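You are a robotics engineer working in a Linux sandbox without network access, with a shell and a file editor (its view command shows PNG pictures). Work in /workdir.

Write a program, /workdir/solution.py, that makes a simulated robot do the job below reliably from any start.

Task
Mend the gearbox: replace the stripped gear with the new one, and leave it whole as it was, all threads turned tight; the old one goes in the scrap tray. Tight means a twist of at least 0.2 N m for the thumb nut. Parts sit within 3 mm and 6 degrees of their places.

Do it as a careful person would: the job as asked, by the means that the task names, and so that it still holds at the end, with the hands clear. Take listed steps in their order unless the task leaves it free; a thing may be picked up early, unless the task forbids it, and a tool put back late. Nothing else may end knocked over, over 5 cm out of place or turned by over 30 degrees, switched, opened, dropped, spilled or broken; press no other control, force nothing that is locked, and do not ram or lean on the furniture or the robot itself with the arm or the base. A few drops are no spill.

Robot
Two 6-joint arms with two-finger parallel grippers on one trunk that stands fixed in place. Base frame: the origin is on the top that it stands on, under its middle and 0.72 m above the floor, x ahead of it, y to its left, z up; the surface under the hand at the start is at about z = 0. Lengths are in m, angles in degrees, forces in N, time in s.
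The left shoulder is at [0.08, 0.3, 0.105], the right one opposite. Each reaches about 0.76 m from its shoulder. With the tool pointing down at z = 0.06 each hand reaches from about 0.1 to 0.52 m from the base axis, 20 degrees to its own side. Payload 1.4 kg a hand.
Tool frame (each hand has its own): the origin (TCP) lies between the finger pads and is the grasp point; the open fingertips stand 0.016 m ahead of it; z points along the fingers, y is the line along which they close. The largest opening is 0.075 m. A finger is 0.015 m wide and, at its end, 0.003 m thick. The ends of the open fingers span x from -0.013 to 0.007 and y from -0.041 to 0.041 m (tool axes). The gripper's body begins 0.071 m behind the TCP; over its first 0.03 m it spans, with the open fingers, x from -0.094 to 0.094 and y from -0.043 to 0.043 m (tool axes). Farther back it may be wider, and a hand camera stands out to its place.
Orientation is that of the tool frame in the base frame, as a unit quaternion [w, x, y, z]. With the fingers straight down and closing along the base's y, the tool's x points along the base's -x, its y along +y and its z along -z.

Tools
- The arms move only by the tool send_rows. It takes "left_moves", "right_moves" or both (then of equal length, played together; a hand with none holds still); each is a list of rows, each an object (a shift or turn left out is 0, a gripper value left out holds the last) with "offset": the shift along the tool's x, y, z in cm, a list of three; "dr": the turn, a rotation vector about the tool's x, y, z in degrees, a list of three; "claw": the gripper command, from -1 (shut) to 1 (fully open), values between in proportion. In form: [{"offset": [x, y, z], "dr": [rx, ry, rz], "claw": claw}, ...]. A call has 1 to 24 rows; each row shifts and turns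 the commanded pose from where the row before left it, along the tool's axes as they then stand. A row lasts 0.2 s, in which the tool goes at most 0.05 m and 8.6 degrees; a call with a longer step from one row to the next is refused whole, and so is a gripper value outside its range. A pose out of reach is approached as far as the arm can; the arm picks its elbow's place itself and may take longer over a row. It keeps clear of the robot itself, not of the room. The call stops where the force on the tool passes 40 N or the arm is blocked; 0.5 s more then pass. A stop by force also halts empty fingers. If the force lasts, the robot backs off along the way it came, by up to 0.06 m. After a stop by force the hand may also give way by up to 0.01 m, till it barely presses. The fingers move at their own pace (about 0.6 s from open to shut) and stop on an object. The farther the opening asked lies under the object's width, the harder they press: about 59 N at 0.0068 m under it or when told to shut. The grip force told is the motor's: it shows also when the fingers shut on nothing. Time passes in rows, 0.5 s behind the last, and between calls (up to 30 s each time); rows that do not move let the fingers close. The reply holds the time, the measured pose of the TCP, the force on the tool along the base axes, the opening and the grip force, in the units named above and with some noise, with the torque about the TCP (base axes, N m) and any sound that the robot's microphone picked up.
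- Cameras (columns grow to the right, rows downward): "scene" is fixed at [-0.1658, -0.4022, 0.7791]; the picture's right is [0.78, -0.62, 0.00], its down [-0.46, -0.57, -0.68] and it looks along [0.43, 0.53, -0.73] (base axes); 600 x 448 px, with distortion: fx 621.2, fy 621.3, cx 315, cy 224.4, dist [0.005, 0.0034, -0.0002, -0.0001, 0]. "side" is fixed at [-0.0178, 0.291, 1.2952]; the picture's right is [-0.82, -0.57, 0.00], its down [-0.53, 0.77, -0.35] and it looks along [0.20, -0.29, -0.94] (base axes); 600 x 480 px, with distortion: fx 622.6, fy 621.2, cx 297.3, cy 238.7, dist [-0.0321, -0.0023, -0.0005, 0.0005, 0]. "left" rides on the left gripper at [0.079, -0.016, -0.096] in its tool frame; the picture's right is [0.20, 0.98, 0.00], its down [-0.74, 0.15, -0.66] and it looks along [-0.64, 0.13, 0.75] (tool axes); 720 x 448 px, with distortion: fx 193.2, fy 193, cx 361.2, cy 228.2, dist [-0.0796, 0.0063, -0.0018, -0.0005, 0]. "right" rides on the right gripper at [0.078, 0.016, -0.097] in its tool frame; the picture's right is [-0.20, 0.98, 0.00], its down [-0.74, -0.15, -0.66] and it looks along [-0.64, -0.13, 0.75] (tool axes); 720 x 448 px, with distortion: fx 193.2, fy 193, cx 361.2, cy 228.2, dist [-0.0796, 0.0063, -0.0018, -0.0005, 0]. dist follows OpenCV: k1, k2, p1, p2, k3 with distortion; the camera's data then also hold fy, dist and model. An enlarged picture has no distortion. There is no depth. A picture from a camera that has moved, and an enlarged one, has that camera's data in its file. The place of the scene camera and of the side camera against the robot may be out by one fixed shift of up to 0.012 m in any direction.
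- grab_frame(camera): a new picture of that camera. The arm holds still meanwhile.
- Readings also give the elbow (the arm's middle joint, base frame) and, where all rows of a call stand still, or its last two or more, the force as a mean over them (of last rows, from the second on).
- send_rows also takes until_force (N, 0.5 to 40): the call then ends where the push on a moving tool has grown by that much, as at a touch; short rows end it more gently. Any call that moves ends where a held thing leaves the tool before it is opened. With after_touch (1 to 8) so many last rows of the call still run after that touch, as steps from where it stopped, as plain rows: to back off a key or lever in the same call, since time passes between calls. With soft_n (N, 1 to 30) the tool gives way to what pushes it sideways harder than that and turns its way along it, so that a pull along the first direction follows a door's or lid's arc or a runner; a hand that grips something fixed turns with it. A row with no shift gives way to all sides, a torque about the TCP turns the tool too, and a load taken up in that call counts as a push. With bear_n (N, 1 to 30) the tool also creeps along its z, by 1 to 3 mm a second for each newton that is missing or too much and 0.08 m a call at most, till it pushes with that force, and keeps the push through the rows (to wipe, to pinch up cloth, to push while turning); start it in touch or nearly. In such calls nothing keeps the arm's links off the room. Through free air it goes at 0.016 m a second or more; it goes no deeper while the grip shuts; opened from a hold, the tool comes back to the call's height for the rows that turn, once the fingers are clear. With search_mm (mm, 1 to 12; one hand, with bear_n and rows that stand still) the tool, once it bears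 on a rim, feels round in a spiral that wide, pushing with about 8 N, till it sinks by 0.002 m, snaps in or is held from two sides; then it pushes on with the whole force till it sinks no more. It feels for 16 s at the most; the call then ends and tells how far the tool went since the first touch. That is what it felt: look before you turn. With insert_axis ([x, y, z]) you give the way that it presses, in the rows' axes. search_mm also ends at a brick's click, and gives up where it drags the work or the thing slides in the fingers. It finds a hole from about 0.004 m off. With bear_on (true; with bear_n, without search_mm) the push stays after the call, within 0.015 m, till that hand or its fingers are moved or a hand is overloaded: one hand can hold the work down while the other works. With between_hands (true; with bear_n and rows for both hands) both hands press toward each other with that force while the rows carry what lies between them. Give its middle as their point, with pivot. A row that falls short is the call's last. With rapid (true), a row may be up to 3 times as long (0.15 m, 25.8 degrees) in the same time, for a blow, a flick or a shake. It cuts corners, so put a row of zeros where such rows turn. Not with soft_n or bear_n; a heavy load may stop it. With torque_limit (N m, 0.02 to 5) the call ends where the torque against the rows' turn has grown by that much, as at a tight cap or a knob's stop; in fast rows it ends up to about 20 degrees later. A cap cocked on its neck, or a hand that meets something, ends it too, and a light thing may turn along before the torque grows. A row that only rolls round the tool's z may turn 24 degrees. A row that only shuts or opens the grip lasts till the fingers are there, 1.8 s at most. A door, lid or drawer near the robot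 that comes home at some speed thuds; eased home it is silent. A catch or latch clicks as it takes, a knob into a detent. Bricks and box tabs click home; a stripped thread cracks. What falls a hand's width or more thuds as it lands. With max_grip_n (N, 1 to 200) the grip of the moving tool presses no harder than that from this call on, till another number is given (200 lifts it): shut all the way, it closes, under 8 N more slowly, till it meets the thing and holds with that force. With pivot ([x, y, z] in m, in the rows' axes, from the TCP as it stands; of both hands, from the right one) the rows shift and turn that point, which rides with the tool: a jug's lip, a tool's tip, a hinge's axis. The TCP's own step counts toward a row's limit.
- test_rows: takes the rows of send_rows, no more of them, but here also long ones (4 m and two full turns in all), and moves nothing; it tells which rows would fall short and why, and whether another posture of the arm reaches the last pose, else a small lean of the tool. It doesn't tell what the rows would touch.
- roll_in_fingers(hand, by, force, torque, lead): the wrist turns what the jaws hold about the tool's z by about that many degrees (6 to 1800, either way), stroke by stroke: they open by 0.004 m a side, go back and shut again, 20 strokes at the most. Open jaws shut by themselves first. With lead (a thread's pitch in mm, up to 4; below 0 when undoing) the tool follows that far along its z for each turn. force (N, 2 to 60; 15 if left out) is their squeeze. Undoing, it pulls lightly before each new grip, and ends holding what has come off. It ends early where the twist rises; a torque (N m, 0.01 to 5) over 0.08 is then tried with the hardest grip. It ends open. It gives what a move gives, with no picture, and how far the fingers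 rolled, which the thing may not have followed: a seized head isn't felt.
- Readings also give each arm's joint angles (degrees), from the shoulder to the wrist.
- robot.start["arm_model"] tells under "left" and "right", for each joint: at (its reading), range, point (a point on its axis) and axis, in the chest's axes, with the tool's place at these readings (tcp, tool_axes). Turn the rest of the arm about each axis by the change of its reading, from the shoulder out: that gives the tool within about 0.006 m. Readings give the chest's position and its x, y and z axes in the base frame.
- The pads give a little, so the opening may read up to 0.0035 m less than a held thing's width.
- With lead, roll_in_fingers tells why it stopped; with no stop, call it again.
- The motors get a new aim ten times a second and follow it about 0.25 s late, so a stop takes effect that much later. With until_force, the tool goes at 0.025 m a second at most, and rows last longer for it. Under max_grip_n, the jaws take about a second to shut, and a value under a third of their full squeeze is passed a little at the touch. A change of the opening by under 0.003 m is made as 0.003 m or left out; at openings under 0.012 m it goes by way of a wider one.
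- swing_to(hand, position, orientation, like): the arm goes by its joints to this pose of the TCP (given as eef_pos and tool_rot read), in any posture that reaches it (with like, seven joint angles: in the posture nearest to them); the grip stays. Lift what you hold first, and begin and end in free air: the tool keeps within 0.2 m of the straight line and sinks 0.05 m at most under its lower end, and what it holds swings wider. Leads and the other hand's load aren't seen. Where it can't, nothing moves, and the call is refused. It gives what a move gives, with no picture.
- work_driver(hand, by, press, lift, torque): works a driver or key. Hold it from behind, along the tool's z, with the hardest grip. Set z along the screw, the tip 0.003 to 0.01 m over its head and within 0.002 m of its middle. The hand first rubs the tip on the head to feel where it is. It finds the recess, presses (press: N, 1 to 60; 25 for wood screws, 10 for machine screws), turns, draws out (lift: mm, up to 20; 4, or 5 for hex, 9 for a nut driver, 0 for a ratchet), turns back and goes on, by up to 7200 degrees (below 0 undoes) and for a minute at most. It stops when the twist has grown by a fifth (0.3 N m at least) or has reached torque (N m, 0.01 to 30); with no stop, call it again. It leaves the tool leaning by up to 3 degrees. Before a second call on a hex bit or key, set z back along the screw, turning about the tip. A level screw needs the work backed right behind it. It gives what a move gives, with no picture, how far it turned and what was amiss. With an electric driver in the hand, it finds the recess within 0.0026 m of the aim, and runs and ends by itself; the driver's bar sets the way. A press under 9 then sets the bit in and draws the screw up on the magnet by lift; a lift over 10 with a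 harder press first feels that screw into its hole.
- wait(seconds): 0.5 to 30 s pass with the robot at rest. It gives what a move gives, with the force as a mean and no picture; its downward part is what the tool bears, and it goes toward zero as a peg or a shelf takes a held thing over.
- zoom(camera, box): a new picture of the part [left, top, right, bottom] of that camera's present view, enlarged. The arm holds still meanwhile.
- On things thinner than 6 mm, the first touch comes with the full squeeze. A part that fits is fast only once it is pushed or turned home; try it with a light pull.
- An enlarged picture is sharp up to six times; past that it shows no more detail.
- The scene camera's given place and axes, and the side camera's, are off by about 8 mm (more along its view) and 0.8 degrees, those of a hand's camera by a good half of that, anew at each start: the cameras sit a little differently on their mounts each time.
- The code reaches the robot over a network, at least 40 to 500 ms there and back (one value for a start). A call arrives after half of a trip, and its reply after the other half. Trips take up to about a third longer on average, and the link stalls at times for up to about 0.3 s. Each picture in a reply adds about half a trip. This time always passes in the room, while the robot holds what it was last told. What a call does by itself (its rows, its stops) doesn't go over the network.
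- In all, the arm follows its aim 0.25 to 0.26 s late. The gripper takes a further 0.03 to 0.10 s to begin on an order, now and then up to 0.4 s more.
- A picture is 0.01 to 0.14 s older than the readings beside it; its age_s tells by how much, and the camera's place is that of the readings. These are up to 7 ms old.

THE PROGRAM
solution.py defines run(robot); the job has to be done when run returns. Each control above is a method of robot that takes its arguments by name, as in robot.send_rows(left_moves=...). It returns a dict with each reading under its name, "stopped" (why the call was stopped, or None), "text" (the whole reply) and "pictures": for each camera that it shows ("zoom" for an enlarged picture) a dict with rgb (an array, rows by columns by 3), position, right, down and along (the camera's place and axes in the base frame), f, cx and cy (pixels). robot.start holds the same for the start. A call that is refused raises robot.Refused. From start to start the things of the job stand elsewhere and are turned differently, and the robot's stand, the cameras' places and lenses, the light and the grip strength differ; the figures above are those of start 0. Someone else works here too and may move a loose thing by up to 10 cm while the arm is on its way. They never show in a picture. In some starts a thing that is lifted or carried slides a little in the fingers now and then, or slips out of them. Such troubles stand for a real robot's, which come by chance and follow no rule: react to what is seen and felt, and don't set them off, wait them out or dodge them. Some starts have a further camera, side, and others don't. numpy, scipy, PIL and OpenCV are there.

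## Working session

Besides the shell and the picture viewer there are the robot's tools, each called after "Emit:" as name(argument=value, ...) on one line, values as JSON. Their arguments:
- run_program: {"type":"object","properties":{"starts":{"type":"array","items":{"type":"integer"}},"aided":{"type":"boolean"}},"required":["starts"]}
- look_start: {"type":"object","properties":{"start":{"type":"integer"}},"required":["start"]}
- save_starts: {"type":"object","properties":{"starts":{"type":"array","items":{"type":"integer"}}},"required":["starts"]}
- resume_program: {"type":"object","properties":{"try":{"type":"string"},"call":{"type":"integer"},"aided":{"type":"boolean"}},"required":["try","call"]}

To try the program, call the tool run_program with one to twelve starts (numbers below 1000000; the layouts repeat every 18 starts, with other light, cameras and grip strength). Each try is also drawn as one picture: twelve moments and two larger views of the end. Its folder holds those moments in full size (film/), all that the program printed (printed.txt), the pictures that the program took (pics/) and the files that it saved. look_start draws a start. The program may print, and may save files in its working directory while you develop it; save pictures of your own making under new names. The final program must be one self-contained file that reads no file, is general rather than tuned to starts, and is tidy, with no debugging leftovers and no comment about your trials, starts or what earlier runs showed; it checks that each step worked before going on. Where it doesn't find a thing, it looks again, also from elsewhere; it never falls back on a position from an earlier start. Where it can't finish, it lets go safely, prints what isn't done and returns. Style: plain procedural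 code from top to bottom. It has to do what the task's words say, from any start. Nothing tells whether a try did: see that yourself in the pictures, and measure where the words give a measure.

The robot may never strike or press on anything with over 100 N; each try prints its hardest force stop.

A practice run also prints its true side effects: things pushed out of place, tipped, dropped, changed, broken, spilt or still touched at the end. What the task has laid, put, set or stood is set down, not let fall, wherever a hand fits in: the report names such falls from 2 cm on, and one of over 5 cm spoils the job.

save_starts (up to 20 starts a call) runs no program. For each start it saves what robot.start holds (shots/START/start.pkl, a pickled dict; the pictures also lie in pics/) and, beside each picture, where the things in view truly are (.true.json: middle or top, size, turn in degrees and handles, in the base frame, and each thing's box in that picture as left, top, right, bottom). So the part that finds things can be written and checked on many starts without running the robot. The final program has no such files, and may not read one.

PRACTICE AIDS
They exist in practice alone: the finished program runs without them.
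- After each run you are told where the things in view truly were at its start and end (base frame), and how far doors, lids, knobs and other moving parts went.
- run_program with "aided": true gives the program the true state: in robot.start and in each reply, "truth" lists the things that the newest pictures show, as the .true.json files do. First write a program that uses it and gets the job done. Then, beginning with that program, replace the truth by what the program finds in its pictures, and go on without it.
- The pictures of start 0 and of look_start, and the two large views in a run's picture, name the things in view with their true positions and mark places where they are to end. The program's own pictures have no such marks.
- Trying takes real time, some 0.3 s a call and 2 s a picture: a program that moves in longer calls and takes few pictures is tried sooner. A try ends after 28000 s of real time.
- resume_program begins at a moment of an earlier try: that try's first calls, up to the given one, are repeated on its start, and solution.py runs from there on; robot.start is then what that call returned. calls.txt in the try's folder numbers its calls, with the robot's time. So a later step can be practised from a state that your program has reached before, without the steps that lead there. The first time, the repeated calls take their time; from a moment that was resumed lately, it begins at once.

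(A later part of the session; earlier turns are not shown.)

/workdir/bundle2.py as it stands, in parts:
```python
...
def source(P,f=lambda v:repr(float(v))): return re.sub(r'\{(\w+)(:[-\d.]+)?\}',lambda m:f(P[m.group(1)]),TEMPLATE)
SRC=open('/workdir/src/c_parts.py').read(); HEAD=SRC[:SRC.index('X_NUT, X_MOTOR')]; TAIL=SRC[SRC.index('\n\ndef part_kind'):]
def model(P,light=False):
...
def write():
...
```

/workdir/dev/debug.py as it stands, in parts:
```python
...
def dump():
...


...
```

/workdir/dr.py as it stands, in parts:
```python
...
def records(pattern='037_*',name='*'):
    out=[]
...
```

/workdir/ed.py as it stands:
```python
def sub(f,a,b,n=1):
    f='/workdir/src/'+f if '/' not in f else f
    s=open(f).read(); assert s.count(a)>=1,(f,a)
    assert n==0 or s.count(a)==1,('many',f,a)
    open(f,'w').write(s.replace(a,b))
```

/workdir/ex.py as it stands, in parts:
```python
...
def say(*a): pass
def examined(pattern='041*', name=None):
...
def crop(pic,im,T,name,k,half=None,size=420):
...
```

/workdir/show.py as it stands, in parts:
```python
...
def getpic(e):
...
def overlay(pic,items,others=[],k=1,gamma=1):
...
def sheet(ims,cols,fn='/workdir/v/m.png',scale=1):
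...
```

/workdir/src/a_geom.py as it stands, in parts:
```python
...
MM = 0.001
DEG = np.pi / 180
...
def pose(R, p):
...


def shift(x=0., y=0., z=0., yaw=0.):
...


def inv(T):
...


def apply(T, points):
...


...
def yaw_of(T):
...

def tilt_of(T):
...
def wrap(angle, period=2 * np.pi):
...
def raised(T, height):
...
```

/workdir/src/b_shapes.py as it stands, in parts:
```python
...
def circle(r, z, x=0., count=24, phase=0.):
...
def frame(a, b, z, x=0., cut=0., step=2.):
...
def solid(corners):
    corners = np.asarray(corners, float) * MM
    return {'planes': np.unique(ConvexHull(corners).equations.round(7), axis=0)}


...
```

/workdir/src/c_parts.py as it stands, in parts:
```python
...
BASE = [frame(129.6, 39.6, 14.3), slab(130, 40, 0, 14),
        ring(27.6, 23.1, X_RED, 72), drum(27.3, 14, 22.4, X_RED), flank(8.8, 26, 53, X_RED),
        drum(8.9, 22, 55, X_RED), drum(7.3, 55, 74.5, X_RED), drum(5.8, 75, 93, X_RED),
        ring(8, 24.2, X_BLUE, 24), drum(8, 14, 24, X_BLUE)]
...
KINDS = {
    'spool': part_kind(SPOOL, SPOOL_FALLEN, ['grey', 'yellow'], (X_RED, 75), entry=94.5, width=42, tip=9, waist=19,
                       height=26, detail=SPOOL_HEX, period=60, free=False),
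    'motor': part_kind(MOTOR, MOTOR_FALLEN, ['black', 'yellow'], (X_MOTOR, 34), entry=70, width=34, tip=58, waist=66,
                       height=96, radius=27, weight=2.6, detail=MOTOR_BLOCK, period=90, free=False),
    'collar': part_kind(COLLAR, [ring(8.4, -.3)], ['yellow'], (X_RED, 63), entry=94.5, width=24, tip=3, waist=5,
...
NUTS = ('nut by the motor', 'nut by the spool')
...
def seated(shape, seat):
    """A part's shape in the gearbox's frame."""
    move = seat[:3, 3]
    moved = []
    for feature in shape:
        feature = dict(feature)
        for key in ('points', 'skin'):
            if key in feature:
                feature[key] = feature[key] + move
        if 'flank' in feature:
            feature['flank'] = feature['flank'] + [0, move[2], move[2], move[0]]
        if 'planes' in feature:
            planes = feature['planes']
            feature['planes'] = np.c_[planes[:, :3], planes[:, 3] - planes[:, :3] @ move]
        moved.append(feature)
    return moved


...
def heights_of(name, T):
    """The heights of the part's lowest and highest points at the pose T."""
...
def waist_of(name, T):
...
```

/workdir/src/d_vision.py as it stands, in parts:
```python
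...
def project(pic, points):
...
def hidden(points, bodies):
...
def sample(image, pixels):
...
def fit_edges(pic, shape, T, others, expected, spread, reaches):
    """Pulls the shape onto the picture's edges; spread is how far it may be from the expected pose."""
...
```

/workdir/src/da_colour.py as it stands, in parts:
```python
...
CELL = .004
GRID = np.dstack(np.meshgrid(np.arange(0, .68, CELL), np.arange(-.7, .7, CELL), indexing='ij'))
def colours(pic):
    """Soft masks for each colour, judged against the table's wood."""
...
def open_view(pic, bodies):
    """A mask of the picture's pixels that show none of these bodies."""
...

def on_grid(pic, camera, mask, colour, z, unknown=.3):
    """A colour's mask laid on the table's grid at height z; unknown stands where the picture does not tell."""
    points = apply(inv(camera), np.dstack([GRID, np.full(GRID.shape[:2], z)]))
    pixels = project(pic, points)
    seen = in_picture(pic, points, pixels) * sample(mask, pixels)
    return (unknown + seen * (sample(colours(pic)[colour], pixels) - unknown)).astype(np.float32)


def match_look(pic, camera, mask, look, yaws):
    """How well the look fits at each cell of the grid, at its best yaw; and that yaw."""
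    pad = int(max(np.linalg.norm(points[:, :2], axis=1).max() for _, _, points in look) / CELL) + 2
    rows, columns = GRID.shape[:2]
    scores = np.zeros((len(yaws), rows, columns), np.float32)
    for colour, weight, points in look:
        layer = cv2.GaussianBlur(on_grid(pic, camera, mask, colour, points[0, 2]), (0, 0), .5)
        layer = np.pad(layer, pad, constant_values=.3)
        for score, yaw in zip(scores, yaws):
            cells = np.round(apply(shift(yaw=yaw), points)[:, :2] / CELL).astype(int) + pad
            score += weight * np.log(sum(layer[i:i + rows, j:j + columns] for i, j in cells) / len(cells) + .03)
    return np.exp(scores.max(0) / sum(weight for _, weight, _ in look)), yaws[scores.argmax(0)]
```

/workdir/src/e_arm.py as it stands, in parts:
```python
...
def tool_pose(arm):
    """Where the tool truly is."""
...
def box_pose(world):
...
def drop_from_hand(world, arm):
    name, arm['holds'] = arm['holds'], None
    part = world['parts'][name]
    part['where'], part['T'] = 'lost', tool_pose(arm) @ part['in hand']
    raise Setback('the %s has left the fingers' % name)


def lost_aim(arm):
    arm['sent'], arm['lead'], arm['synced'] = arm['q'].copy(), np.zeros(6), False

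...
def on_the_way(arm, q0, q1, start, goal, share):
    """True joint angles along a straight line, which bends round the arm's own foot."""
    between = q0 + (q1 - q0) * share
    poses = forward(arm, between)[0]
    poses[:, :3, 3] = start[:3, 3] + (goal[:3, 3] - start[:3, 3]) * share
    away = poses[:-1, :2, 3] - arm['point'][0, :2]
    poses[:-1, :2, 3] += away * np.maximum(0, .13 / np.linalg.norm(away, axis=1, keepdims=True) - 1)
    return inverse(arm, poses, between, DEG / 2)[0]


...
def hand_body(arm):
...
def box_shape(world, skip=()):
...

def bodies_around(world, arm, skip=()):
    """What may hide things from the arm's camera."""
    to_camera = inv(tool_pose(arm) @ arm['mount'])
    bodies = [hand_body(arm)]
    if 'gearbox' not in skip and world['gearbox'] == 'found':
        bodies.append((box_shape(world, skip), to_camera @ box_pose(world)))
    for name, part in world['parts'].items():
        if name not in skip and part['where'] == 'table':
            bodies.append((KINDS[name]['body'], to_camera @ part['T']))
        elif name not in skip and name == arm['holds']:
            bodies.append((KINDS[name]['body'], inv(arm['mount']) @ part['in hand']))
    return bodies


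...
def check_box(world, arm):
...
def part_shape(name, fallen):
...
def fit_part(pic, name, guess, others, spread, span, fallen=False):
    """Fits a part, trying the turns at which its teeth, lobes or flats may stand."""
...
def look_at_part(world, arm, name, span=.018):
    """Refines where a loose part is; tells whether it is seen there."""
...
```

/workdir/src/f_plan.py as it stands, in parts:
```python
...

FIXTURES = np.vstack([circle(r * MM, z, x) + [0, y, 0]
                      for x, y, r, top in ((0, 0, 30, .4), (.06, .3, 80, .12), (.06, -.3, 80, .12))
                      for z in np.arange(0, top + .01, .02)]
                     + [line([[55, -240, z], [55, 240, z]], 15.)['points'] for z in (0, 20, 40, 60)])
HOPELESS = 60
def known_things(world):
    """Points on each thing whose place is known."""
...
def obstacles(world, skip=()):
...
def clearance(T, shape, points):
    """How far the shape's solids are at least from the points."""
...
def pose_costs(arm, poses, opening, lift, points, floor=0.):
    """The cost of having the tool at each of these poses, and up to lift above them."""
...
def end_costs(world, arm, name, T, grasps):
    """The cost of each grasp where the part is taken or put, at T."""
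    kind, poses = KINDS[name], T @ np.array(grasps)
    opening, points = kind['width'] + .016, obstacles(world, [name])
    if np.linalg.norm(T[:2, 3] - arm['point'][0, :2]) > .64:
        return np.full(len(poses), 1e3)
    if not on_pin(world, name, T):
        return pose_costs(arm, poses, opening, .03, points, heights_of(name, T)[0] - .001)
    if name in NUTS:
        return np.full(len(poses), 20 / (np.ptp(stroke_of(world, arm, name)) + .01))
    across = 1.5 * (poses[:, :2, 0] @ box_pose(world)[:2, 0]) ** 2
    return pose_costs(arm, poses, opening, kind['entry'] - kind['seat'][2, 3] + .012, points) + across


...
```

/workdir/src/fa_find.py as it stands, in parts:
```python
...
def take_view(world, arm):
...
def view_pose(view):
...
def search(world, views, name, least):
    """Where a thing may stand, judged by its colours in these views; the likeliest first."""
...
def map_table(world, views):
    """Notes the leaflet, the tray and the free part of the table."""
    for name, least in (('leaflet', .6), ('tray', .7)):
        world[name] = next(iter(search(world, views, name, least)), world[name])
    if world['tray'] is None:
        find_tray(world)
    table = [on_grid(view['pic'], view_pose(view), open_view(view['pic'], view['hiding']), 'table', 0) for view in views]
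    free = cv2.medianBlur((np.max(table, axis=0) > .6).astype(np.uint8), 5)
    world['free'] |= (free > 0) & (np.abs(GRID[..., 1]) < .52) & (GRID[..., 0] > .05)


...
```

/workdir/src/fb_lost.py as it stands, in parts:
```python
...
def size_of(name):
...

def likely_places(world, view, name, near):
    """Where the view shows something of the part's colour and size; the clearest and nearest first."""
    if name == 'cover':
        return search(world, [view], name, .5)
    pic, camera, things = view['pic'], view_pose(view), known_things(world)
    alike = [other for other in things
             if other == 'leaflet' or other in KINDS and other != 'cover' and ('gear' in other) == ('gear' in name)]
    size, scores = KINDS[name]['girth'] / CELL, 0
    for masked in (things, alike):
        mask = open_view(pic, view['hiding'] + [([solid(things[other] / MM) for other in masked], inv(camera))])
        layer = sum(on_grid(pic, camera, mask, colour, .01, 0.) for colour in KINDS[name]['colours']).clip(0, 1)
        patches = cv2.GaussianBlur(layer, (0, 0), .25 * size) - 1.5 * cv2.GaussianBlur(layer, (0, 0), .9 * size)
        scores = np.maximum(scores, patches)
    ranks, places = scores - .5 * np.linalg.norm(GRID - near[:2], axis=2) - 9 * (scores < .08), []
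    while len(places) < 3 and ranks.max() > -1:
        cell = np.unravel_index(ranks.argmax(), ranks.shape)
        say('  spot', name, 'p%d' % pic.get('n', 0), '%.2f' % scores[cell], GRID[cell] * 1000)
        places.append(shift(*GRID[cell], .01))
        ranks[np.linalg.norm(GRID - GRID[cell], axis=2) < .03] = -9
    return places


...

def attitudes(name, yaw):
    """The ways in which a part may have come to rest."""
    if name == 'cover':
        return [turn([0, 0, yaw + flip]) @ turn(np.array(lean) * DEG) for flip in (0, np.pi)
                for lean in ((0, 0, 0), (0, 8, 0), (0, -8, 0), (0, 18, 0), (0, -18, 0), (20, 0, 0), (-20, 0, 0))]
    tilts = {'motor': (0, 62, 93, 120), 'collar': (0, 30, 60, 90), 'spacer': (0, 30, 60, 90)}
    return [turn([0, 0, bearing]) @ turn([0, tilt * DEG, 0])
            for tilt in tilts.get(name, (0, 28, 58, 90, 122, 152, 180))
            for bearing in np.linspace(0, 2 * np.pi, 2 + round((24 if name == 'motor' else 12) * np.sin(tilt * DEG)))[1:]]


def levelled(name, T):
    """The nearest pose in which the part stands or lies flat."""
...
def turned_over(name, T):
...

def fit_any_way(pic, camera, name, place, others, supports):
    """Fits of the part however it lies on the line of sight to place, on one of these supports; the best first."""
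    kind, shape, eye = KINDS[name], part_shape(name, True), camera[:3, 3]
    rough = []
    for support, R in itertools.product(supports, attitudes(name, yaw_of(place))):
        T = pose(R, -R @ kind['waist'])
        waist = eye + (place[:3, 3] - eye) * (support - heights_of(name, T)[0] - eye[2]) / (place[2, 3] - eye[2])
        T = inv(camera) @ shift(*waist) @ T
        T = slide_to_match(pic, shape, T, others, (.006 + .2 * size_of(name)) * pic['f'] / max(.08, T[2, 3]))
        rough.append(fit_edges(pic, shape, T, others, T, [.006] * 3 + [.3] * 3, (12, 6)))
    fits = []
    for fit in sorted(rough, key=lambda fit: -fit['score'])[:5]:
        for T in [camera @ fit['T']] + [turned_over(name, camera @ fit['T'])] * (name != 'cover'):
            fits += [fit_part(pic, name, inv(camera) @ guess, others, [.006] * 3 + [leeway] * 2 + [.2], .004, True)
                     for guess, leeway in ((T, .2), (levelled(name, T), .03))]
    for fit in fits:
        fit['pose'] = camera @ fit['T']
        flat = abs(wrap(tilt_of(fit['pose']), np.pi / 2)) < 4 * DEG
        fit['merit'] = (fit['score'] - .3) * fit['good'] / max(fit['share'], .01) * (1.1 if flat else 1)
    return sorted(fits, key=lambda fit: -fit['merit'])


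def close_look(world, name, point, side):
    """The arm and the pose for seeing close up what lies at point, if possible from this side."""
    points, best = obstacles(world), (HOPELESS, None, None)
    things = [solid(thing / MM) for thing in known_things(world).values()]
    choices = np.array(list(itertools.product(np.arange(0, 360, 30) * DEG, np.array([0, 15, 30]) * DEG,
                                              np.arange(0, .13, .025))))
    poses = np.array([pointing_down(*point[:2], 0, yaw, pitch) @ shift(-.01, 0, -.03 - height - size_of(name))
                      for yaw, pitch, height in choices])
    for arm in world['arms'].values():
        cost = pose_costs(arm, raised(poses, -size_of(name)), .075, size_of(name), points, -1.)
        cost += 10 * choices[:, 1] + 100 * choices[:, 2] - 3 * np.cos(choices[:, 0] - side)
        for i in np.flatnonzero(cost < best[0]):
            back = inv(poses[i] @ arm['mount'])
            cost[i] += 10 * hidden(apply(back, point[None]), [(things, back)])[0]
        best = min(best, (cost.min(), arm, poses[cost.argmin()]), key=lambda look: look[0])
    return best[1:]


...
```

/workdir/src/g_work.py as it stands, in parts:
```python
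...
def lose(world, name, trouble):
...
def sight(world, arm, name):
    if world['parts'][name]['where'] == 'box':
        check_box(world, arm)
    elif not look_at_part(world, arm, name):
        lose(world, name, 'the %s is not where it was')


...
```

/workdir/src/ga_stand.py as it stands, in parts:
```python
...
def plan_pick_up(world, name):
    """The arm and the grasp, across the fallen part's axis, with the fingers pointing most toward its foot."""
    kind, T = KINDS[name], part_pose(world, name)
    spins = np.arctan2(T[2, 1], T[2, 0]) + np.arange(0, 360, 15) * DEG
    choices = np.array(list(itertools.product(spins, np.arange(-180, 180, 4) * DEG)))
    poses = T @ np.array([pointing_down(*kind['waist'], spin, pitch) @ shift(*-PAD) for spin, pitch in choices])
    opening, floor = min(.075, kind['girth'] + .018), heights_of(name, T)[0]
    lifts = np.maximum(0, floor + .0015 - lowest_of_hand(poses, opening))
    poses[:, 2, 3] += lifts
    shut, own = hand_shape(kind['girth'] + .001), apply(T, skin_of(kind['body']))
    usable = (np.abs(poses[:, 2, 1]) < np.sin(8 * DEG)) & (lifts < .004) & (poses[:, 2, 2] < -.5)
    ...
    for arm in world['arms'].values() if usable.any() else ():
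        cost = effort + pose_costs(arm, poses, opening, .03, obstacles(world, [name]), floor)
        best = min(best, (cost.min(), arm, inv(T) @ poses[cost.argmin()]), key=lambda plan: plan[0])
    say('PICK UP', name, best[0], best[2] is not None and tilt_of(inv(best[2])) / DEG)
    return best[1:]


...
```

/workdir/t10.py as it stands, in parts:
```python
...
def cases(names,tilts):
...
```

```bash
cd /workdir && python3 - <<'EOF'
from ed import sub
sub('b_shapes.py',"""    return {'planes': np.unique(ConvexHull(corners).equations.round(7), axis=0)}""",
"""    return {'planes': np.unique(ConvexHull(corners).equations.round(7), axis=0), 'corners': corners}""")
sub('c_parts.py',"for key in ('points', 'skin'):","for key in ('points', 'skin', 'corners'):")
sub('f_plan.py',"""FIXTURES = np.vstack([circle(r * MM, z, x) + [0, y, 0]
                      for x, y, r, top in ((0, 0, 30, .4), (.06, .3, 80, .12), (.06, -.3, 80, .12))
                      for z in np.arange(0, top + .01, .02)]
""","""POSTS = [(0, 0, .03, .4)] + [(.06, y, r, top) for y in (-.3, .3) for r, top in ((.08, .12), (.035, .26))]
FIXTURES = np.vstack([circle(r, z, x) + [0, y, 0] for x, y, r, top in POSTS for z in np.arange(0, top + .01, .02)]
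""")
sub('e_arm.py',"""    away = poses[:-1, :2, 3] - arm['point'][0, :2]
    poses[:-1, :2, 3] += away * np.maximum(0, .13 / np.linalg.norm(away, axis=1, keepdims=True) - 1)
""","""    away = poses[:, :2, 3] - arm['point'][0, :2]
    bend = min(.16, *(np.linalg.norm(T[:2, 3] - arm['point'][0, :2]) for T in (start, goal)))
    poses[:, :2, 3] += away * np.maximum(0, bend / np.linalg.norm(away, axis=1, keepdims=True) - 1)
""")
sub('e_arm.py',"""def bodies_around(world, arm, skip=()):
    \"\"\"What may hide things from the arm's camera.\"\"\"
    to_camera = inv(tool_pose(arm) @ arm['mount'])
    bodies = [hand_body(arm)]
    if 'gearbox' not in skip and world['gearbox'] == 'found':
        bodies.append((box_shape(world, skip), to_camera @ box_pose(world)))
    for name, part in world['parts'].items():
        if name not in skip and part['where'] == 'table':
            bodies.append((KINDS[name]['body'], to_camera @ part['T']))
        elif name not in skip and name == arm['holds']:
            bodies.append((KINDS[name]['body'], inv(arm['mount']) @ part['in hand']))
    return bodies
""","""def bodies_at_rest(world, frame, skip=()):
    \"\"\"The gearbox and the parts on the table, with their poses in this frame.\"\"\"
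    bodies = [(KINDS[name]['body'], inv(frame) @ part['T'])
              for name, part in world['parts'].items() if name not in skip and part['where'] == 'table']
    if 'gearbox' not in skip and world['gearbox'] == 'found':
        bodies.append((box_shape(world, skip), inv(frame) @ box_pose(world)))
    return bodies


def bodies_around(world, arm, skip=()):
    \"\"\"What may hide things from the arm's camera.\"\"\"
    bodies = [hand_body(arm)] + bodies_at_rest(world, tool_pose(arm) @ arm['mount'], skip)
    if arm['holds'] and arm['holds'] not in skip:
        bodies.append((KINDS[arm['holds']]['body'], inv(arm['mount']) @ world['parts'][arm['holds']]['in hand']))
    return bodies


def is_screened(world, arm, name, point, poses):
    \"\"\"At which of these tool poses something else stands between the camera and the part at this point.\"\"\"
    return hidden((poses @ arm['mount'])[:, :3, 3] - point, bodies_at_rest(world, shift(*point), [name]))
""")
sub('f_plan.py',"""        return pose_costs(arm, poses, opening, .03, points, heights_of(name, T)[0] - .001)
""","""        blind = is_screened(world, arm, name, waist_of(name, T), poses)
        return pose_costs(arm, poses, opening, .03, points, heights_of(name, T)[0] - .001) + 12 * blind
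""")
sub('ga_stand.py',"""        cost = effort + pose_costs(arm, poses, opening, .03, obstacles(world, [name]), floor)
""","""        cost = effort + pose_costs(arm, poses, opening, .03, obstacles(world, [name]), floor)
        cost += 12 * is_screened(world, arm, name, waist_of(name, T), poses)
""")
sub('g_work.py',"""    if world['parts'][name]['where'] == 'box':
        check_box(world, arm)
    elif not look_at_part(world, arm, name):
        lose(world, name, 'the %s is not where it was')
""","""    part = world['parts'][name]
    if part['where'] == 'box':
        check_box(world, arm)
    elif not is_screened(world, arm, name, waist_of(name, part['T']), tool_pose(arm)[None])[0]:
        if not look_at_part(world, arm, name):
            lose(world, name, 'the %s is not where it was')
""")
sub('da_colour.py',"""def on_grid(pic, camera, mask, colour, z, unknown=.3):
    \"\"\"A colour's mask laid on the table's grid at height z; unknown stands where the picture does not tell.\"\"\"""",
"""def on_grid(pic, camera, mask, layer, z, unknown=.3):
    \"\"\"A layer of the picture laid on the table's grid at height z; unknown stands where the mask does not tell.\"\"\"""")
sub('da_colour.py',"sample(colours(pic)[colour], pixels) - unknown","sample(layer, pixels) - unknown")
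sub('da_colour.py',"on_grid(pic, camera, mask, colour, points[0, 2])","on_grid(pic, camera, mask, colours(pic)[colour], points[0, 2])")
sub('fa_find.py',"""    table = [on_grid(view['pic'], view_pose(view), open_view(view['pic'], view['hiding']), 'table', 0) for view in views]
""","""    table = [on_grid(view['pic'], view_pose(view), open_view(view['pic'], view['hiding']),
                     colours(view['pic'])['table'], 0) for view in views]
""")
s=open('src/fb_lost.py').read()
a=s.index('def likely_places'); b=s.index('def attitudes')
s=s[:a]+'''def may_show(thing, colour):
    """Whether this colour is to be expected on a known thing."""
    if thing not in KINDS:
        return thing == 'leaflet' or thing == 'gearbox' and colour == 'grey'
    shown = KINDS[thing]['colours'] + ['grey'] * (thing == 'motor') + ['black'] * (thing != 'cover')
    return colour in shown + ['green', 'dull green', 'blue'] * ('gear' in thing)


def view_for(world, arm, name):
    """A view with its evidence: how much each pixel speaks for the part being there (1) or against it (-1)."""
    view = take_view(world, arm)
    weigh_colours(world, view, name)
    return view


def weigh_colours(world, view, name):
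    pic, back, things = view['pic'], inv(view_pose(view)), known_things(world)
    things.pop(name, None)
    masks, telling, fitting = colours(pic), 0, 0
    for colour in KINDS[name]['colours']:
        alike = [solid(points / MM) for thing, points in things.items() if may_show(thing, colour)]
        telling = np.maximum(telling, masks[colour] * open_view(pic, [(alike, back)]))
        fitting = np.maximum(fitting, masks[colour])
    view['evidence'] = (telling - (1 - fitting) * (.3 + .7 * masks['wood'])) * open_view(pic, view['hiding'])


def likely_places(world, view, name, near):
    """Where the view shows something of the part's colour and size; the clearest and nearest first."""
    if name == 'cover':
        return search(world, [view], name, .5)
    pic, size = view['pic'], KINDS[name]['girth'] / CELL
    layer = on_grid(pic, view_pose(view), open_view(pic, []), view['evidence'].clip(0, 1), .01, 0.)
    scores = cv2.GaussianBlur(layer, (0, 0), .25 * size) - 1.5 * cv2.GaussianBlur(layer, (0, 0), .9 * size)
    ranks, places = scores - .5 * np.linalg.norm(GRID - near[:2], axis=2) - 9 * (scores < .08), []
    while len(places) < 3 and ranks.max() > -1:
        cell = np.unravel_index(ranks.argmax(), ranks.shape)
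        say('  spot', name, 'p%d' % pic.get('n', 0), '%.2f' % scores[cell], GRID[cell] * 1000)
        places.append(shift(*GRID[cell], .01))
        ranks[np.linalg.norm(GRID - GRID[cell], axis=2) < .03] = -9
    return places


def outline_of(view, name, T):
    """A mask of the pixels that the part would cover at T."""
    mask, seen = np.zeros(view['evidence'].shape, np.uint8), inv(view_pose(view)) @ T
    for corners in (feature['corners'] for feature in KINDS[name]['body'] if 'corners' in feature):
        pixels = project(view['pic'], apply(seen, corners))
        cv2.fillConvexPoly(mask, cv2.convexHull((8 * pixels).astype(np.int32)), 1, cv2.LINE_8, 3)
    return mask


def standing_out(view, name, T):
    """How well the part at T accounts for a patch of its colour, from -1 to 1."""
    inside = outline_of(view, name, T)
    around = cv2.dilate(inside, np.ones((9, 9))) - cv2.dilate(inside, np.ones((3, 3)))
    return ((view['evidence'] * inside).sum() - (view['evidence'].clip(0, 1) * around).sum()) / (inside.sum() + 1)


def slide_to_colours(view, name, T, span):
    """Moves the part at its height, by up to span, to where it covers most evidence; gives that sum and the pose."""
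    mask, camera = outline_of(view, name, T), view_pose(view)
    x, y, width, height = cv2.boundingRect(mask)
    waist = apply(inv(camera), waist_of(name, T))
    pixel = max(.05, waist[2]) / view['pic']['f']
    n = int(span / pixel)
    if not width:
        return 0., T
    window = np.pad(view['evidence'], n)[y:y + height + 2 * n, x:x + width + 2 * n].astype(np.float32)
    sums = cv2.matchTemplate(window, mask[y:y + height, x:x + width].astype(np.float32), cv2.TM_CCORR)
    down, right = np.array(np.unravel_index(sums.argmax(), sums.shape)) - n
    return sums.max(), onto_sight_line(camera, name, T, apply(camera, waist + [right * pixel, down * pixel, 0]))


def onto_sight_line(camera, name, T, point):
    """Moves the part at its height until the camera sees its waist in line with the point."""
    eye, waist = camera[:3, 3], waist_of(name, T)
    return shift(*eye + (point - eye) * (waist[2] - eye[2]) / min(-.001, point[2] - eye[2]) - waist) @ T


'''+s[b:]
a=s.index('def fit_any_way'); b=s.index('def close_look')
s=s[:a]+'''def fit_any_way(view, pic, name, place, others, supports):
    """Fits of the part however it lies near place, on one of these supports; the best first."""
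    camera, shape, rough = view_pose(view), part_shape(name, True), []
    for support, R in itertools.product(supports, attitudes(name, yaw_of(place))):
        T = pose(R, [0, 0, 0])
        T = onto_sight_line(camera, name, raised(T, support - heights_of(name, T)[0]), place[:3, 3])
        rough.append(slide_to_colours(view, name, slide_to_colours(view, name, T, .01 + .2 * size_of(name))[1], .004))
    rough = [inv(camera) @ T for _, T in sorted(rough, key=lambda guess: -guess[0])[:24]]
    rough = [fit_edges(pic, shape, T, others, T, [.004] * 3 + [.3] * 3, (20, 10, 5)) for T in rough]
    fits = []
    for fit in sorted(rough, key=lambda fit: -fit['score'] - standing_out(view, name, camera @ fit['T']))[:5]:
        for T in [camera @ fit['T']] + [turned_over(name, camera @ fit['T'])] * (name != 'cover'):
            fits += [fit_part(pic, name, inv(camera) @ guess, others, [.004] * 3 + [leeway] * 2 + [.2], .003, True)
                     for guess, leeway in ((T, .2), (levelled(name, T), .03))]
    for fit in fits:
        fit['pose'] = camera @ fit['T']
        fit['colour'] = standing_out(view, name, fit['pose'])
        flat = abs(wrap(tilt_of(fit['pose']), np.pi / 2)) < 4 * DEG
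        fit['merit'] = (fit['score'] - .3) * fit['good'] / max(fit['share'], .01) * (1.1 if flat else 1)
    return sorted(fits, key=lambda fit: -fit['merit'])


'''+s[b:]
open('src/fb_lost.py','w').write(s)
EOF
python3 - <<'EOF'
exec(open('/workdir/dr.py').read())
r=records()[0]; print(r.keys(), r['views'][0].keys(), r['zooms'][0].keys(), r['truth']); print(len(records()))
exec(open('/workdir/ex.py').read())
E=examined(); print(len(E)); print(E[3]['truth'][:2], E[3]['view'].keys())
import collections; print(collections.Counter((e['tag'],e['examined']) for e in E))
EOF
```

```text
dict_keys(['name', 'last', 'views', 'zooms', 'world', 'truth', 'dir', 'tag']) dict_keys(['pic', 'hand', 'camera', 'hiding']) dict_keys(['pic', 'camera', 'others']) {'name': 'blue gear', 'centre': [0.278, -0.094, 0.017], 'size': [0.064, 0.064, 0.031], 'yaw': 129.0, 'tilt': 5, 'foot_top_z': [-0.002, 0.035]}
75
134
[{'name': 'gearbox base', 'centre': [0.235, 0.218, 0.038], 'size': [0.26, 0.08, 0.076], 'yaw': -129.0, 'tilt': 0, 'foot_top_z': [0.0, 0.076]}, {'name': 'output gear', 'centre': [0.197, 0.172, 0.054], 'size': [0.064, 0.064, 0.08], 'yaw': -129.0, 'tilt': 0, 'foot_top_z': [0.014, 0.094]}] dict_keys(['position', 'right', 'down', 'along', 'f', 'cx', 'cy', 'fy', 'dist', 'model', 'age_s', 'n', 'file'])
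Counter({('220', 'spool'): 32, ('217', 'spool'): 15, ('223', 'new gear'): 15, ('220', 'nut by the spool'): 14, ('223', 'collar'): 14, ('220', 'cover'): 12, ('220', 'motor'): 5, ('223', 'blue gear'): 5, ('223', 'spool'): 3, ('223', 'stripped gear'): 3, ('220', 'stripped gear'): 2, ('223', 'motor'): 2, ('217', 'new gear'): 1, ('217', 'motor'): 1, ('217', 'collar'): 1, ('220', 'new gear'): 1, ('220', 'collar'): 1, ('220', 'nut by the motor'): 1, ('220', 'spacer'): 1, ('220', 'blue gear'): 1, ('223', 'nut by the motor'): 1, ('223', 'nut by the spool'): 1, ('223', 'cover'): 1, ('223', 'spacer'): 1})
```

```bash
cd /workdir && cat > cases.py <<'EOF'
exec(open('/workdir/ex.py').read())
def view_pose(view): return view['camera']
TRUE_NAMES = {'spool': 'spool', 'motor': 'winch motor', 'collar': 'shaft collar', 'cover': 'gearbox cover', 'spacer': 'spacer',
              'blue gear': 'blue gear', 'stripped gear': 'stripped gear', 'new gear': 'gear', NUTS[0]: 'thumb nut', NUTS[1]: 'thumb nut'}
def all_cases(name=None, patterns=('041*',), old=True):
    out=[]
    for pattern in patterns:
      for e in examined(pattern,name):
        cks=[int(f.split('/ck')[1][:-4]) for f in glob.glob(e['dir']+'/ck*.pkl')]
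        ck=e['dir']+'/ck%d.pkl'%max(n for n in cks if n<=e['n'])
        ts=[t for t in e['truth'] if t['name']==TRUE_NAMES[e['examined']] and 'centre' in t]
        t=min(ts,key=lambda t:np.linalg.norm(t['centre'][:2]-e['place'][:2,3]),default=None)
        if t and np.linalg.norm(t['centre'][:2]-e['place'][:2,3])>(.04 if e['examined']!='motor' else .06): t=None
        key=(e['tag'],e['examined'],tuple(t['centre']) if t else tuple((e['place'][:2,3]*50).round()),tuple((e['camera'][:3,3]*30).round()))
        if key in [c['key'] for c in out]: continue
        out.append({'key':key,'id':'%s/%d'%(e['tag'],e['pic']['n']),'name':e['examined'],'ck':ck,'dir':e['dir'],'view':e['view'],'zoom':e['pic'],'camera':e['camera'],'hiding':e['hiding'],'others':e['others'],'near':e['place'][:3,3],'truth':t})
    for f in sorted(glob.glob('/workdir/runs/037_*/drop_*.pkl')) if old else []:
        r=pickle.load(open(f,'rb'))
        if name and name not in r['name'] or not r['truth']: continue
        for v,z in list(zip(r['views'],r['zooms']))[:1]:
            out.append({'key':0,'id':'%s/%d'%(f.split('start')[1][:3],z['pic']['n']),'name':r['name'],'world':r['world'],'dir':f.rsplit('/',1)[0],'view':v['pic'],'zoom':z['pic'],'camera':z['camera'],'hiding':v['hiding'],'others':z['others'],'near':np.array(r['truth']['centre']),'truth':r['truth']})
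    return out
def load(c):
    w=pickle.load(open(c['ck'],'rb')) if 'ck' in c else pickle.loads(c['world'])
    if 'ck' in c:
        for shape,T in c['others'][1:]:
            if len(shape)>=len(BASE): B=c['camera']@T; w['state'][24:]=*B[:2,3],yaw_of(B)
    w['parts'][c['name']]['where']='lost'
    view={'pic':getpic({'pic':c['view'],'dir':c['dir']}),'camera':c['camera'],'hiding':c['hiding']}
    weigh_colours(w,view,c['name'])
    return w,view,getpic({'pic':c['zoom'],'dir':c['dir']})
EOF
cat > t17.py <<'EOF'
exec(open('/workdir/cases.py').read())
import time,multiprocessing as mp
cv2.setNumThreads(1)
def work(c):
    w,view,pic=load(c); name=c['name']; t0=time.time()
    P=[p for p in likely_places(w,view,name,c['near']) if np.linalg.norm(p[:2,3]-c['near'][:2])<.05]
    if not P: return c,None,0
    place=P[0]; by_box=(np.abs(apply(inv(box_pose(w)), place[:3, 3])[:2]) < [.17, .08]).all()
    F=fit_any_way(view,pic,name,place,c['others'],(0,.018,.04,.062) if by_box else (0,))
    for f in F: f['clear']=clearance(f['pose'],KINDS[name]['body'],obstacles(w,['leaflet','tray'])); f.pop('info')
    return c,F,time.time()-t0
if __name__=='__main__':
    C=[c for n in sys.argv[2:] for c in all_cases(n)]
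    with mp.Pool(2) as p: R=p.map(work,C,1)
    pickle.dump(R,open('/workdir/v/%s.pkl'%sys.argv[1],'wb'))
    for c,F,dt in R:
        t=c['truth']; s='%s %-8s true %s'%(c['id'],c['name'][:8],t and (t['tilt'],round(t['foot_top_z'][0]*1000)))
        if F:
            for f in F[:1]+[f for f in F if f['pose'][:3,2]@F[0]['pose'][:3,2]<.9][:1]:
                s+=' | %3.0f low %d sh %.2f m %d col %.2f'%(tilt_of(f['pose'])/DEG,heights_of(c['name'],f['pose'])[0]*1000,f['share'],f['merit'],f['colour'])
        print(s,'%.0fs'%dt)
EOF
export OMP_NUM_THREADS=1 OPENBLAS_NUM_THREADS=1; time python3 t17.py spool spool
```

```text
217/126 spool    true (180, 0) | 179 low 1 sh 0.62 m 80 col 0.96 |   1 low 1 sh 0.63 m 68 col 0.96 6s
217/151 spool    true (90, -8) |  91 low 0 sh 0.44 m 43 col 0.71 |  90 low 0 sh 0.41 m 28 col 0.71 6s
217/166 spool    true None 0s
217/178 spool    true None 0s
217/188 spool    true None 0s
217/202 spool    true None 0s
217/213 spool    true None 0s
220/127 spool    true (180, 0) | 180 low 0 sh 0.62 m 61 col 0.36 |   0 low 0 sh 0.57 m 47 col 0.36 6s
220/152 spool    true (90, 0) |  89 low 0 sh 0.41 m 29 col 0.75 |  91 low 0 sh 0.39 m 28 col 0.82 6s
220/160 spool    true (90, 0) |  89 low 0 sh 0.44 m 35 col 0.77 |  91 low 0 sh 0.41 m 33 col 0.83 6s
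220/164 spool    true None 0s
220/172 spool    true None 0s
220/194 spool    true (90, 0) |  91 low 0 sh 0.43 m 41 col 0.82 |  89 low 1 sh 0.45 m 37 col 0.79 6s
220/207 spool    true (90, 0) |  91 low 0 sh 0.44 m 42 col 0.78 |  89 low 0 sh 0.43 m 33 col 0.77 6s
220/260 spool    true None 0s
220/268 spool    true None | 145 low -1 sh 0.42 m 4 col -0.05 |  31 low -1 sh 0.35 m 1 col -0.05 5s
220/269 spool    true None 0s
220/278 spool    true None 0s
220/340 spool    true None 0s
220/352 spool    true None 0s
220/415 spool    true None 0s
220/416 spool    true None 0s
220/444 spool    true None 0s
220/449 spool    true None 0s
220/493 spool    true None |  93 low 1 sh 0.42 m 32 col 0.70 |  88 low 0 sh 0.28 m -4 col 0.68 6s
220/508 spool    true None 0s
220/519 spool    true None 0s
220/561 spool    true None 0s
220/915 nut by t true (0, 0) |   2 low -1 sh 0.64 m 47 col 0.36 |  29 low -1 sh 0.41 m 16 col 0.39 5s
223/246 spool    true (180, 0) | 178 low -3 sh 0.60 m 77 col 0.73 |   1 low -4 sh 0.59 m 61 col 0.73 6s
223/273 spool    true (90, 0) |  90 low -2 sh 0.47 m 43 col 0.51 |  90 low -2 sh 0.36 m 18 col 0.46 6s
223/320 spool    true (0, 0) |   1 low -4 sh 0.77 m 95 col 0.91 | 179 low -3 sh 0.50 m 46 col 0.91 6s
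223/868 nut by t true (0, 0) |   1 low 0 sh 0.65 m 58 col 0.67 | 179 low 5 sh 0.33 m 8 col 0.68 5s
200/329 nut by t true (180, 0) | 179 low 6 sh 0.68 m 102 col 0.82 |   1 low 2 sh 0.62 m 62 col 0.82 5s
200/66 spool    true (90, -8) |  91 low 2 sh 0.54 m 71 col 0.70 |  89 low 8 sh 0.55 m 63 col 0.69 6s
201/331 nut by t true (0, 0) |  16 low 2 sh 0.69 m 80 col 0.91 | 165 low 6 sh 0.47 m 44 col 0.89 5s
201/70 spool    true (180, 0) | 179 low 0 sh 0.67 m 96 col 0.83 |   0 low 0 sh 0.67 m 79 col 0.83 6s
202/323 nut by t true (180, 0) | 179 low 5 sh 0.59 m 77 col 0.91 |   2 low 1 sh 0.60 m 55 col 0.91 5s
202/69 spool    true (0, 0) |   0 low 0 sh 0.87 m 123 col 0.71 | 180 low 1 sh 0.54 m 64 col 0.72 6s
203/425 nut by t true (0, 0) |  12 low 8 sh 0.72 m 84 col 0.92 | 170 low 6 sh 0.49 m 49 col 0.93 5s
203/67 spool    true (90, -728) 0s
204/326 nut by t true (0, 0) |   6 low 11 sh 0.74 m 84 col 0.94 | 172 low 9 sh 0.50 m 50 col 0.96 5s
205/348 nut by t true (0, 0) |   9 low 9 sh 0.64 m 67 col 0.93 | 171 low 6 sh 0.45 m 34 col 0.94 5s
205/70 spool    true (0, 0) |   0 low -1 sh 0.83 m 115 col 0.72 | 180 low 0 sh 0.51 m 56 col 0.72 6s
206/341 nut by t true (0, 0) |   1 low 4 sh 0.63 m 64 col 0.94 | 179 low 9 sh 0.43 m 34 col 0.94 6s
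206/73 spool    true (0, 0) |   0 low 1 sh 0.81 m 108 col 0.77 | 180 low 1 sh 0.55 m 65 col 0.77 6s
212/323 nut by t true (180, 0) | 180 low 6 sh 0.60 m 79 col 0.95 |   2 low 3 sh 0.58 m 53 col 0.93 5s
212/68 spool    true (180, 0) | 180 low 0 sh 0.75 m 109 col 0.94 |   1 low 0 sh 0.77 m 93 col 0.94 6s
real	1m30.644s
user	2m51.300s
sys	0m2.707s
```

```bash
cd /workdir && python3 - <<'EOF'
from ed import sub
sub('/workdir/cases.py',"""    return w,view,getpic({'pic':c['zoom'],'dir':c['dir']})""","""    pic=getpic({'pic':c['zoom'],'dir':c['dir']}); import os
    k=min(1,apply(inv(c['camera']),c['near'])[2]/pic['f']/float(os.environ.get('PX',1e-9))*1000)
    if k<1:
        pic['rgb']=cv2.resize(pic['rgb'],None,fx=k,fy=k,interpolation=cv2.INTER_AREA); pic['f']*=k; pic['cx']=(pic['cx']+.5)*k-.5; pic['cy']=(pic['cy']+.5)*k-.5; pic.pop('fy',0)
    return w,view,pic""")
EOF
export OMP_NUM_THREADS=1 OPENBLAS_NUM_THREADS=1; PX=.25 python3 t17.py spool spool | grep 'spool .*(90'; python3 t17.py gear gear | cut -c1-130
```

```text
217/151 spool    true (90, -8) |  91 low 0 sh 0.46 m 48 col 0.70 |  90 low 0 sh 0.42 m 30 col 0.71 7s
220/152 spool    true (90, 0) |  92 low 0 sh 0.44 m 43 col 0.81 |  89 low 0 sh 0.45 m 38 col 0.76 6s
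220/160 spool    true (90, 0) |  92 low 0 sh 0.46 m 47 col 0.83 |  89 low 0 sh 0.46 m 39 col 0.77 6s
220/194 spool    true (90, 0) |  91 low 0 sh 0.48 m 54 col 0.83 |  89 low 1 sh 0.47 m 42 col 0.78 6s
220/207 spool    true (90, 0) |  91 low 0 sh 0.48 m 54 col 0.79 |  89 low 0 sh 0.46 m 40 col 0.77 6s
223/273 spool    true (90, 0) |  91 low -2 sh 0.48 m 45 col 0.51 |  90 low -2 sh 0.41 m 33 col 0.46 6s
200/66 spool    true (90, -8) |  91 low 2 sh 0.55 m 76 col 0.70 |  90 low 8 sh 0.55 m 64 col 0.69 6s
203/67 spool    true (90, -728) 0s
217/74 new gear true (0, 0) |   0 low 0 sh 0.59 m 86 col 0.96 | 180 low -1 sh 0.39 m 33 col 0.95 7s
220/83 new gear true (0, 0) |   1 low 1 sh 0.61 m 90 col 0.94 | 179 low 0 sh 0.40 m 32 col 0.94 6s
220/1626 blue gea true (0, 0) |   1 low -1 sh 0.69 m 112 col 0.94 | 179 low -3 sh 0.43 m 47 col 0.94 6s
220/1676 stripped true (176, -2) | 177 low 0 sh 0.49 m 70 col 0.56 |   4 low 1 sh 0.49 m 51 col 0.57 7s
220/1700 stripped true (7, -3) |   7 low -1 sh 0.61 m 78 col 0.41 | 173 low -2 sh 0.40 m 27 col 0.41 6s
223/80 new gear true (177, -1) |   4 low -1 sh 0.46 m 49 col 0.95 | 176 low -1 sh 0.43 m 39 col 0.95 7s
223/96 new gear true (177, -1) |   3 low -1 sh 0.44 m 42 col 0.95 | 177 low -3 sh 0.43 m 40 col 0.94 8s
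223/101 new gear true (177, -1) |   4 low -1 sh 0.48 m 53 col 0.95 | 175 low -1 sh 0.43 m 36 col 0.95 8s
223/191 new gear true (177, -2) | 177 low -2 sh 0.47 m 50 col 0.94 |   3 low 0 sh 0.43 m 40 col 0.95 7s
223/219 new gear true (0, 0) |   0 low -1 sh 0.56 m 76 col 0.96 | 180 low -3 sh 0.36 m 25 col 0.96 7s
223/1015 blue gea true (180, 0) | 179 low -2 sh 0.48 m 66 col 0.76 |   1 low 0 sh 0.48 m 53 col 0.76 8s
223/1077 blue gea true (0, 0) |   0 low -1 sh 0.52 m 57 col 0.82 | 180 low -2 sh 0.29 m 0 col 0.82 8s
223/1085 blue gea true (0, 0) |   1 low -1 sh 0.58 m 82 col 0.78 | 180 low -3 sh 0.37 m 26 col 0.78 8s
223/1115 stripped true (0, 0) |   0 low -1 sh 0.54 m 72 col 0.65 | 180 low -2 sh 0.34 m 17 col 0.65 7s
223/1120 stripped true (0, 0) |   0 low -2 sh 0.58 m 84 col 0.77 | 180 low -3 sh 0.37 m 28 col 0.77 7s
200/427 blue gea true (5, -2) |   5 low -2 sh 0.64 m 88 col 0.97 | 175 low -4 sh 0.39 m 31 col 0.97 6s
200/459 stripped true (8, -3) |   8 low -1 sh 0.73 m 84 col 0.96 | 176 low -1 sh 0.45 m 38 col 0.95 7s
201/422 blue gea true (0, 0) |   1 low -3 sh 0.64 m 102 col 0.94 | 180 low -5 sh 0.43 m 40 col 0.94 6s
201/481 new gear true (18, -6) |  78 low -2 sh 0.23 m -14 col 0.64 |   1 low 0 sh 0.23 m -17 col 0.48 6s
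201/454 stripped true (17, -9) |  17 low -2 sh 0.64 m 82 col 0.67 | 164 low -2 sh 0.37 m 24 col 0.67 6s
202/411 blue gea true (0, 0) |   0 low 3 sh 0.57 m 82 col 0.94 | 180 low 1 sh 0.35 m 22 col 0.93 6s
202/442 stripped true (27, -15) |  27 low 0 sh 0.69 m 99 col 0.84 | 154 low 0 sh 0.42 m 41 col 0.84 6s
203/518 blue gea true (5, -2) |   4 low 0 sh 0.63 m 88 col 0.97 | 176 low -1 sh 0.43 m 33 col 0.97 6s
203/577 new gear true (0, 0) |   0 low 0 sh 0.69 m 118 col 0.98 | 180 low -2 sh 0.45 m 55 col 0.98 5s
203/549 stripped true (0, 0) |   0 low -1 sh 0.73 m 121 col 0.87 | 179 low -3 sh 0.44 m 51 col 0.88 5s
204/417 blue gea true (20, -11) |  20 low -1 sh 0.61 m 80 col 0.96 | 161 low -1 sh 0.40 m 30 col 0.96 6s
204/477 new gear true (0, 0) |   1 low -2 sh 0.66 m 108 col 0.99 | 178 low -4 sh 0.41 m 41 col 0.99 7s
204/451 stripped true (180, 7) | 179 low 3 sh 0.45 m 56 col 0.76 |   0 low 6 sh 0.44 m 43 col 0.76 6s
205/448 blue gea true (0, 0) |   0 low -2 sh 0.59 m 88 col 0.87 | 179 low -3 sh 0.36 m 23 col 0.86 6s
205/511 new gear true (0, 0) |   1 low -1 sh 0.57 m 82 col 0.99 | 179 low -3 sh 0.36 m 25 col 0.99 7s
205/483 stripped true (0, 0) |   1 low -3 sh 0.57 m 82 col 0.94 | 179 low -5 sh 0.35 m 22 col 0.94 7s
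206/420 blue gea true (0, 0) |   0 low 0 sh 0.56 m 79 col 0.74 |  33 low -4 sh 0.40 m 28 col 0.71 7s
206/481 new gear true (0, 0) |   0 low 0 sh 0.64 m 101 col 0.99 | 179 low -1 sh 0.38 m 32 col 0.98 6s
206/452 stripped true (0, 7) |   0 low 10 sh 0.50 m 60 col 0.90 | 180 low 8 sh 0.33 m 14 col 0.90 7s
212/414 blue gea true (65, -4) |  65 low 11 sh 0.48 m 47 col 0.95 | 115 low 11 sh 0.30 m 2 col 0.95 7s
212/446 stripped true (176, -2) | 176 low -1 sh 0.63 m 110 col 0.88 |   3 low 0 sh 0.53 m 68 col 0.88 8s
```

```bash
cd /workdir && cat > t18.py <<'EOF'
exec(open('/workdir/cases.py').read())
R=pickle.load(open('/workdir/v/%s.pkl'%sys.argv[1],'rb')); ims=[]
for i in sys.argv[2:]:
    c,F,_=[r for r in R if r[0]['id']==i.rstrip('udl')][0]; w,view,p=load(c)
    F=[f for f in F or [] if {'u':f['pose'][2,2]>.5,'d':f['pose'][2,2]<-.5,'l':abs(f['pose'][2,2])<.5}.get(i[-1],True)]
    if not F: ims.append(cv2.resize(p['rgb'],(520,324))); continue
    T=inv(c['camera'])@F[0]['pose']
    ims.append(crop(p,overlay(p,[(part_shape(c['name'],True),T)],c['others'],k=2,gamma=.8),T,c['name'],2,max(.55*size_of(c['name'])+.003,KINDS[c['name']]['radius']),520)); cv2.putText(ims[-1],i,(3,14),0,.5,(255,255,255),1)
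sheet(ims,3)
EOF
python3 t18.py gear 223/80d 223/101d 223/1015d 223/219u 201/481 220/1676d
```

```text
(no output)
```

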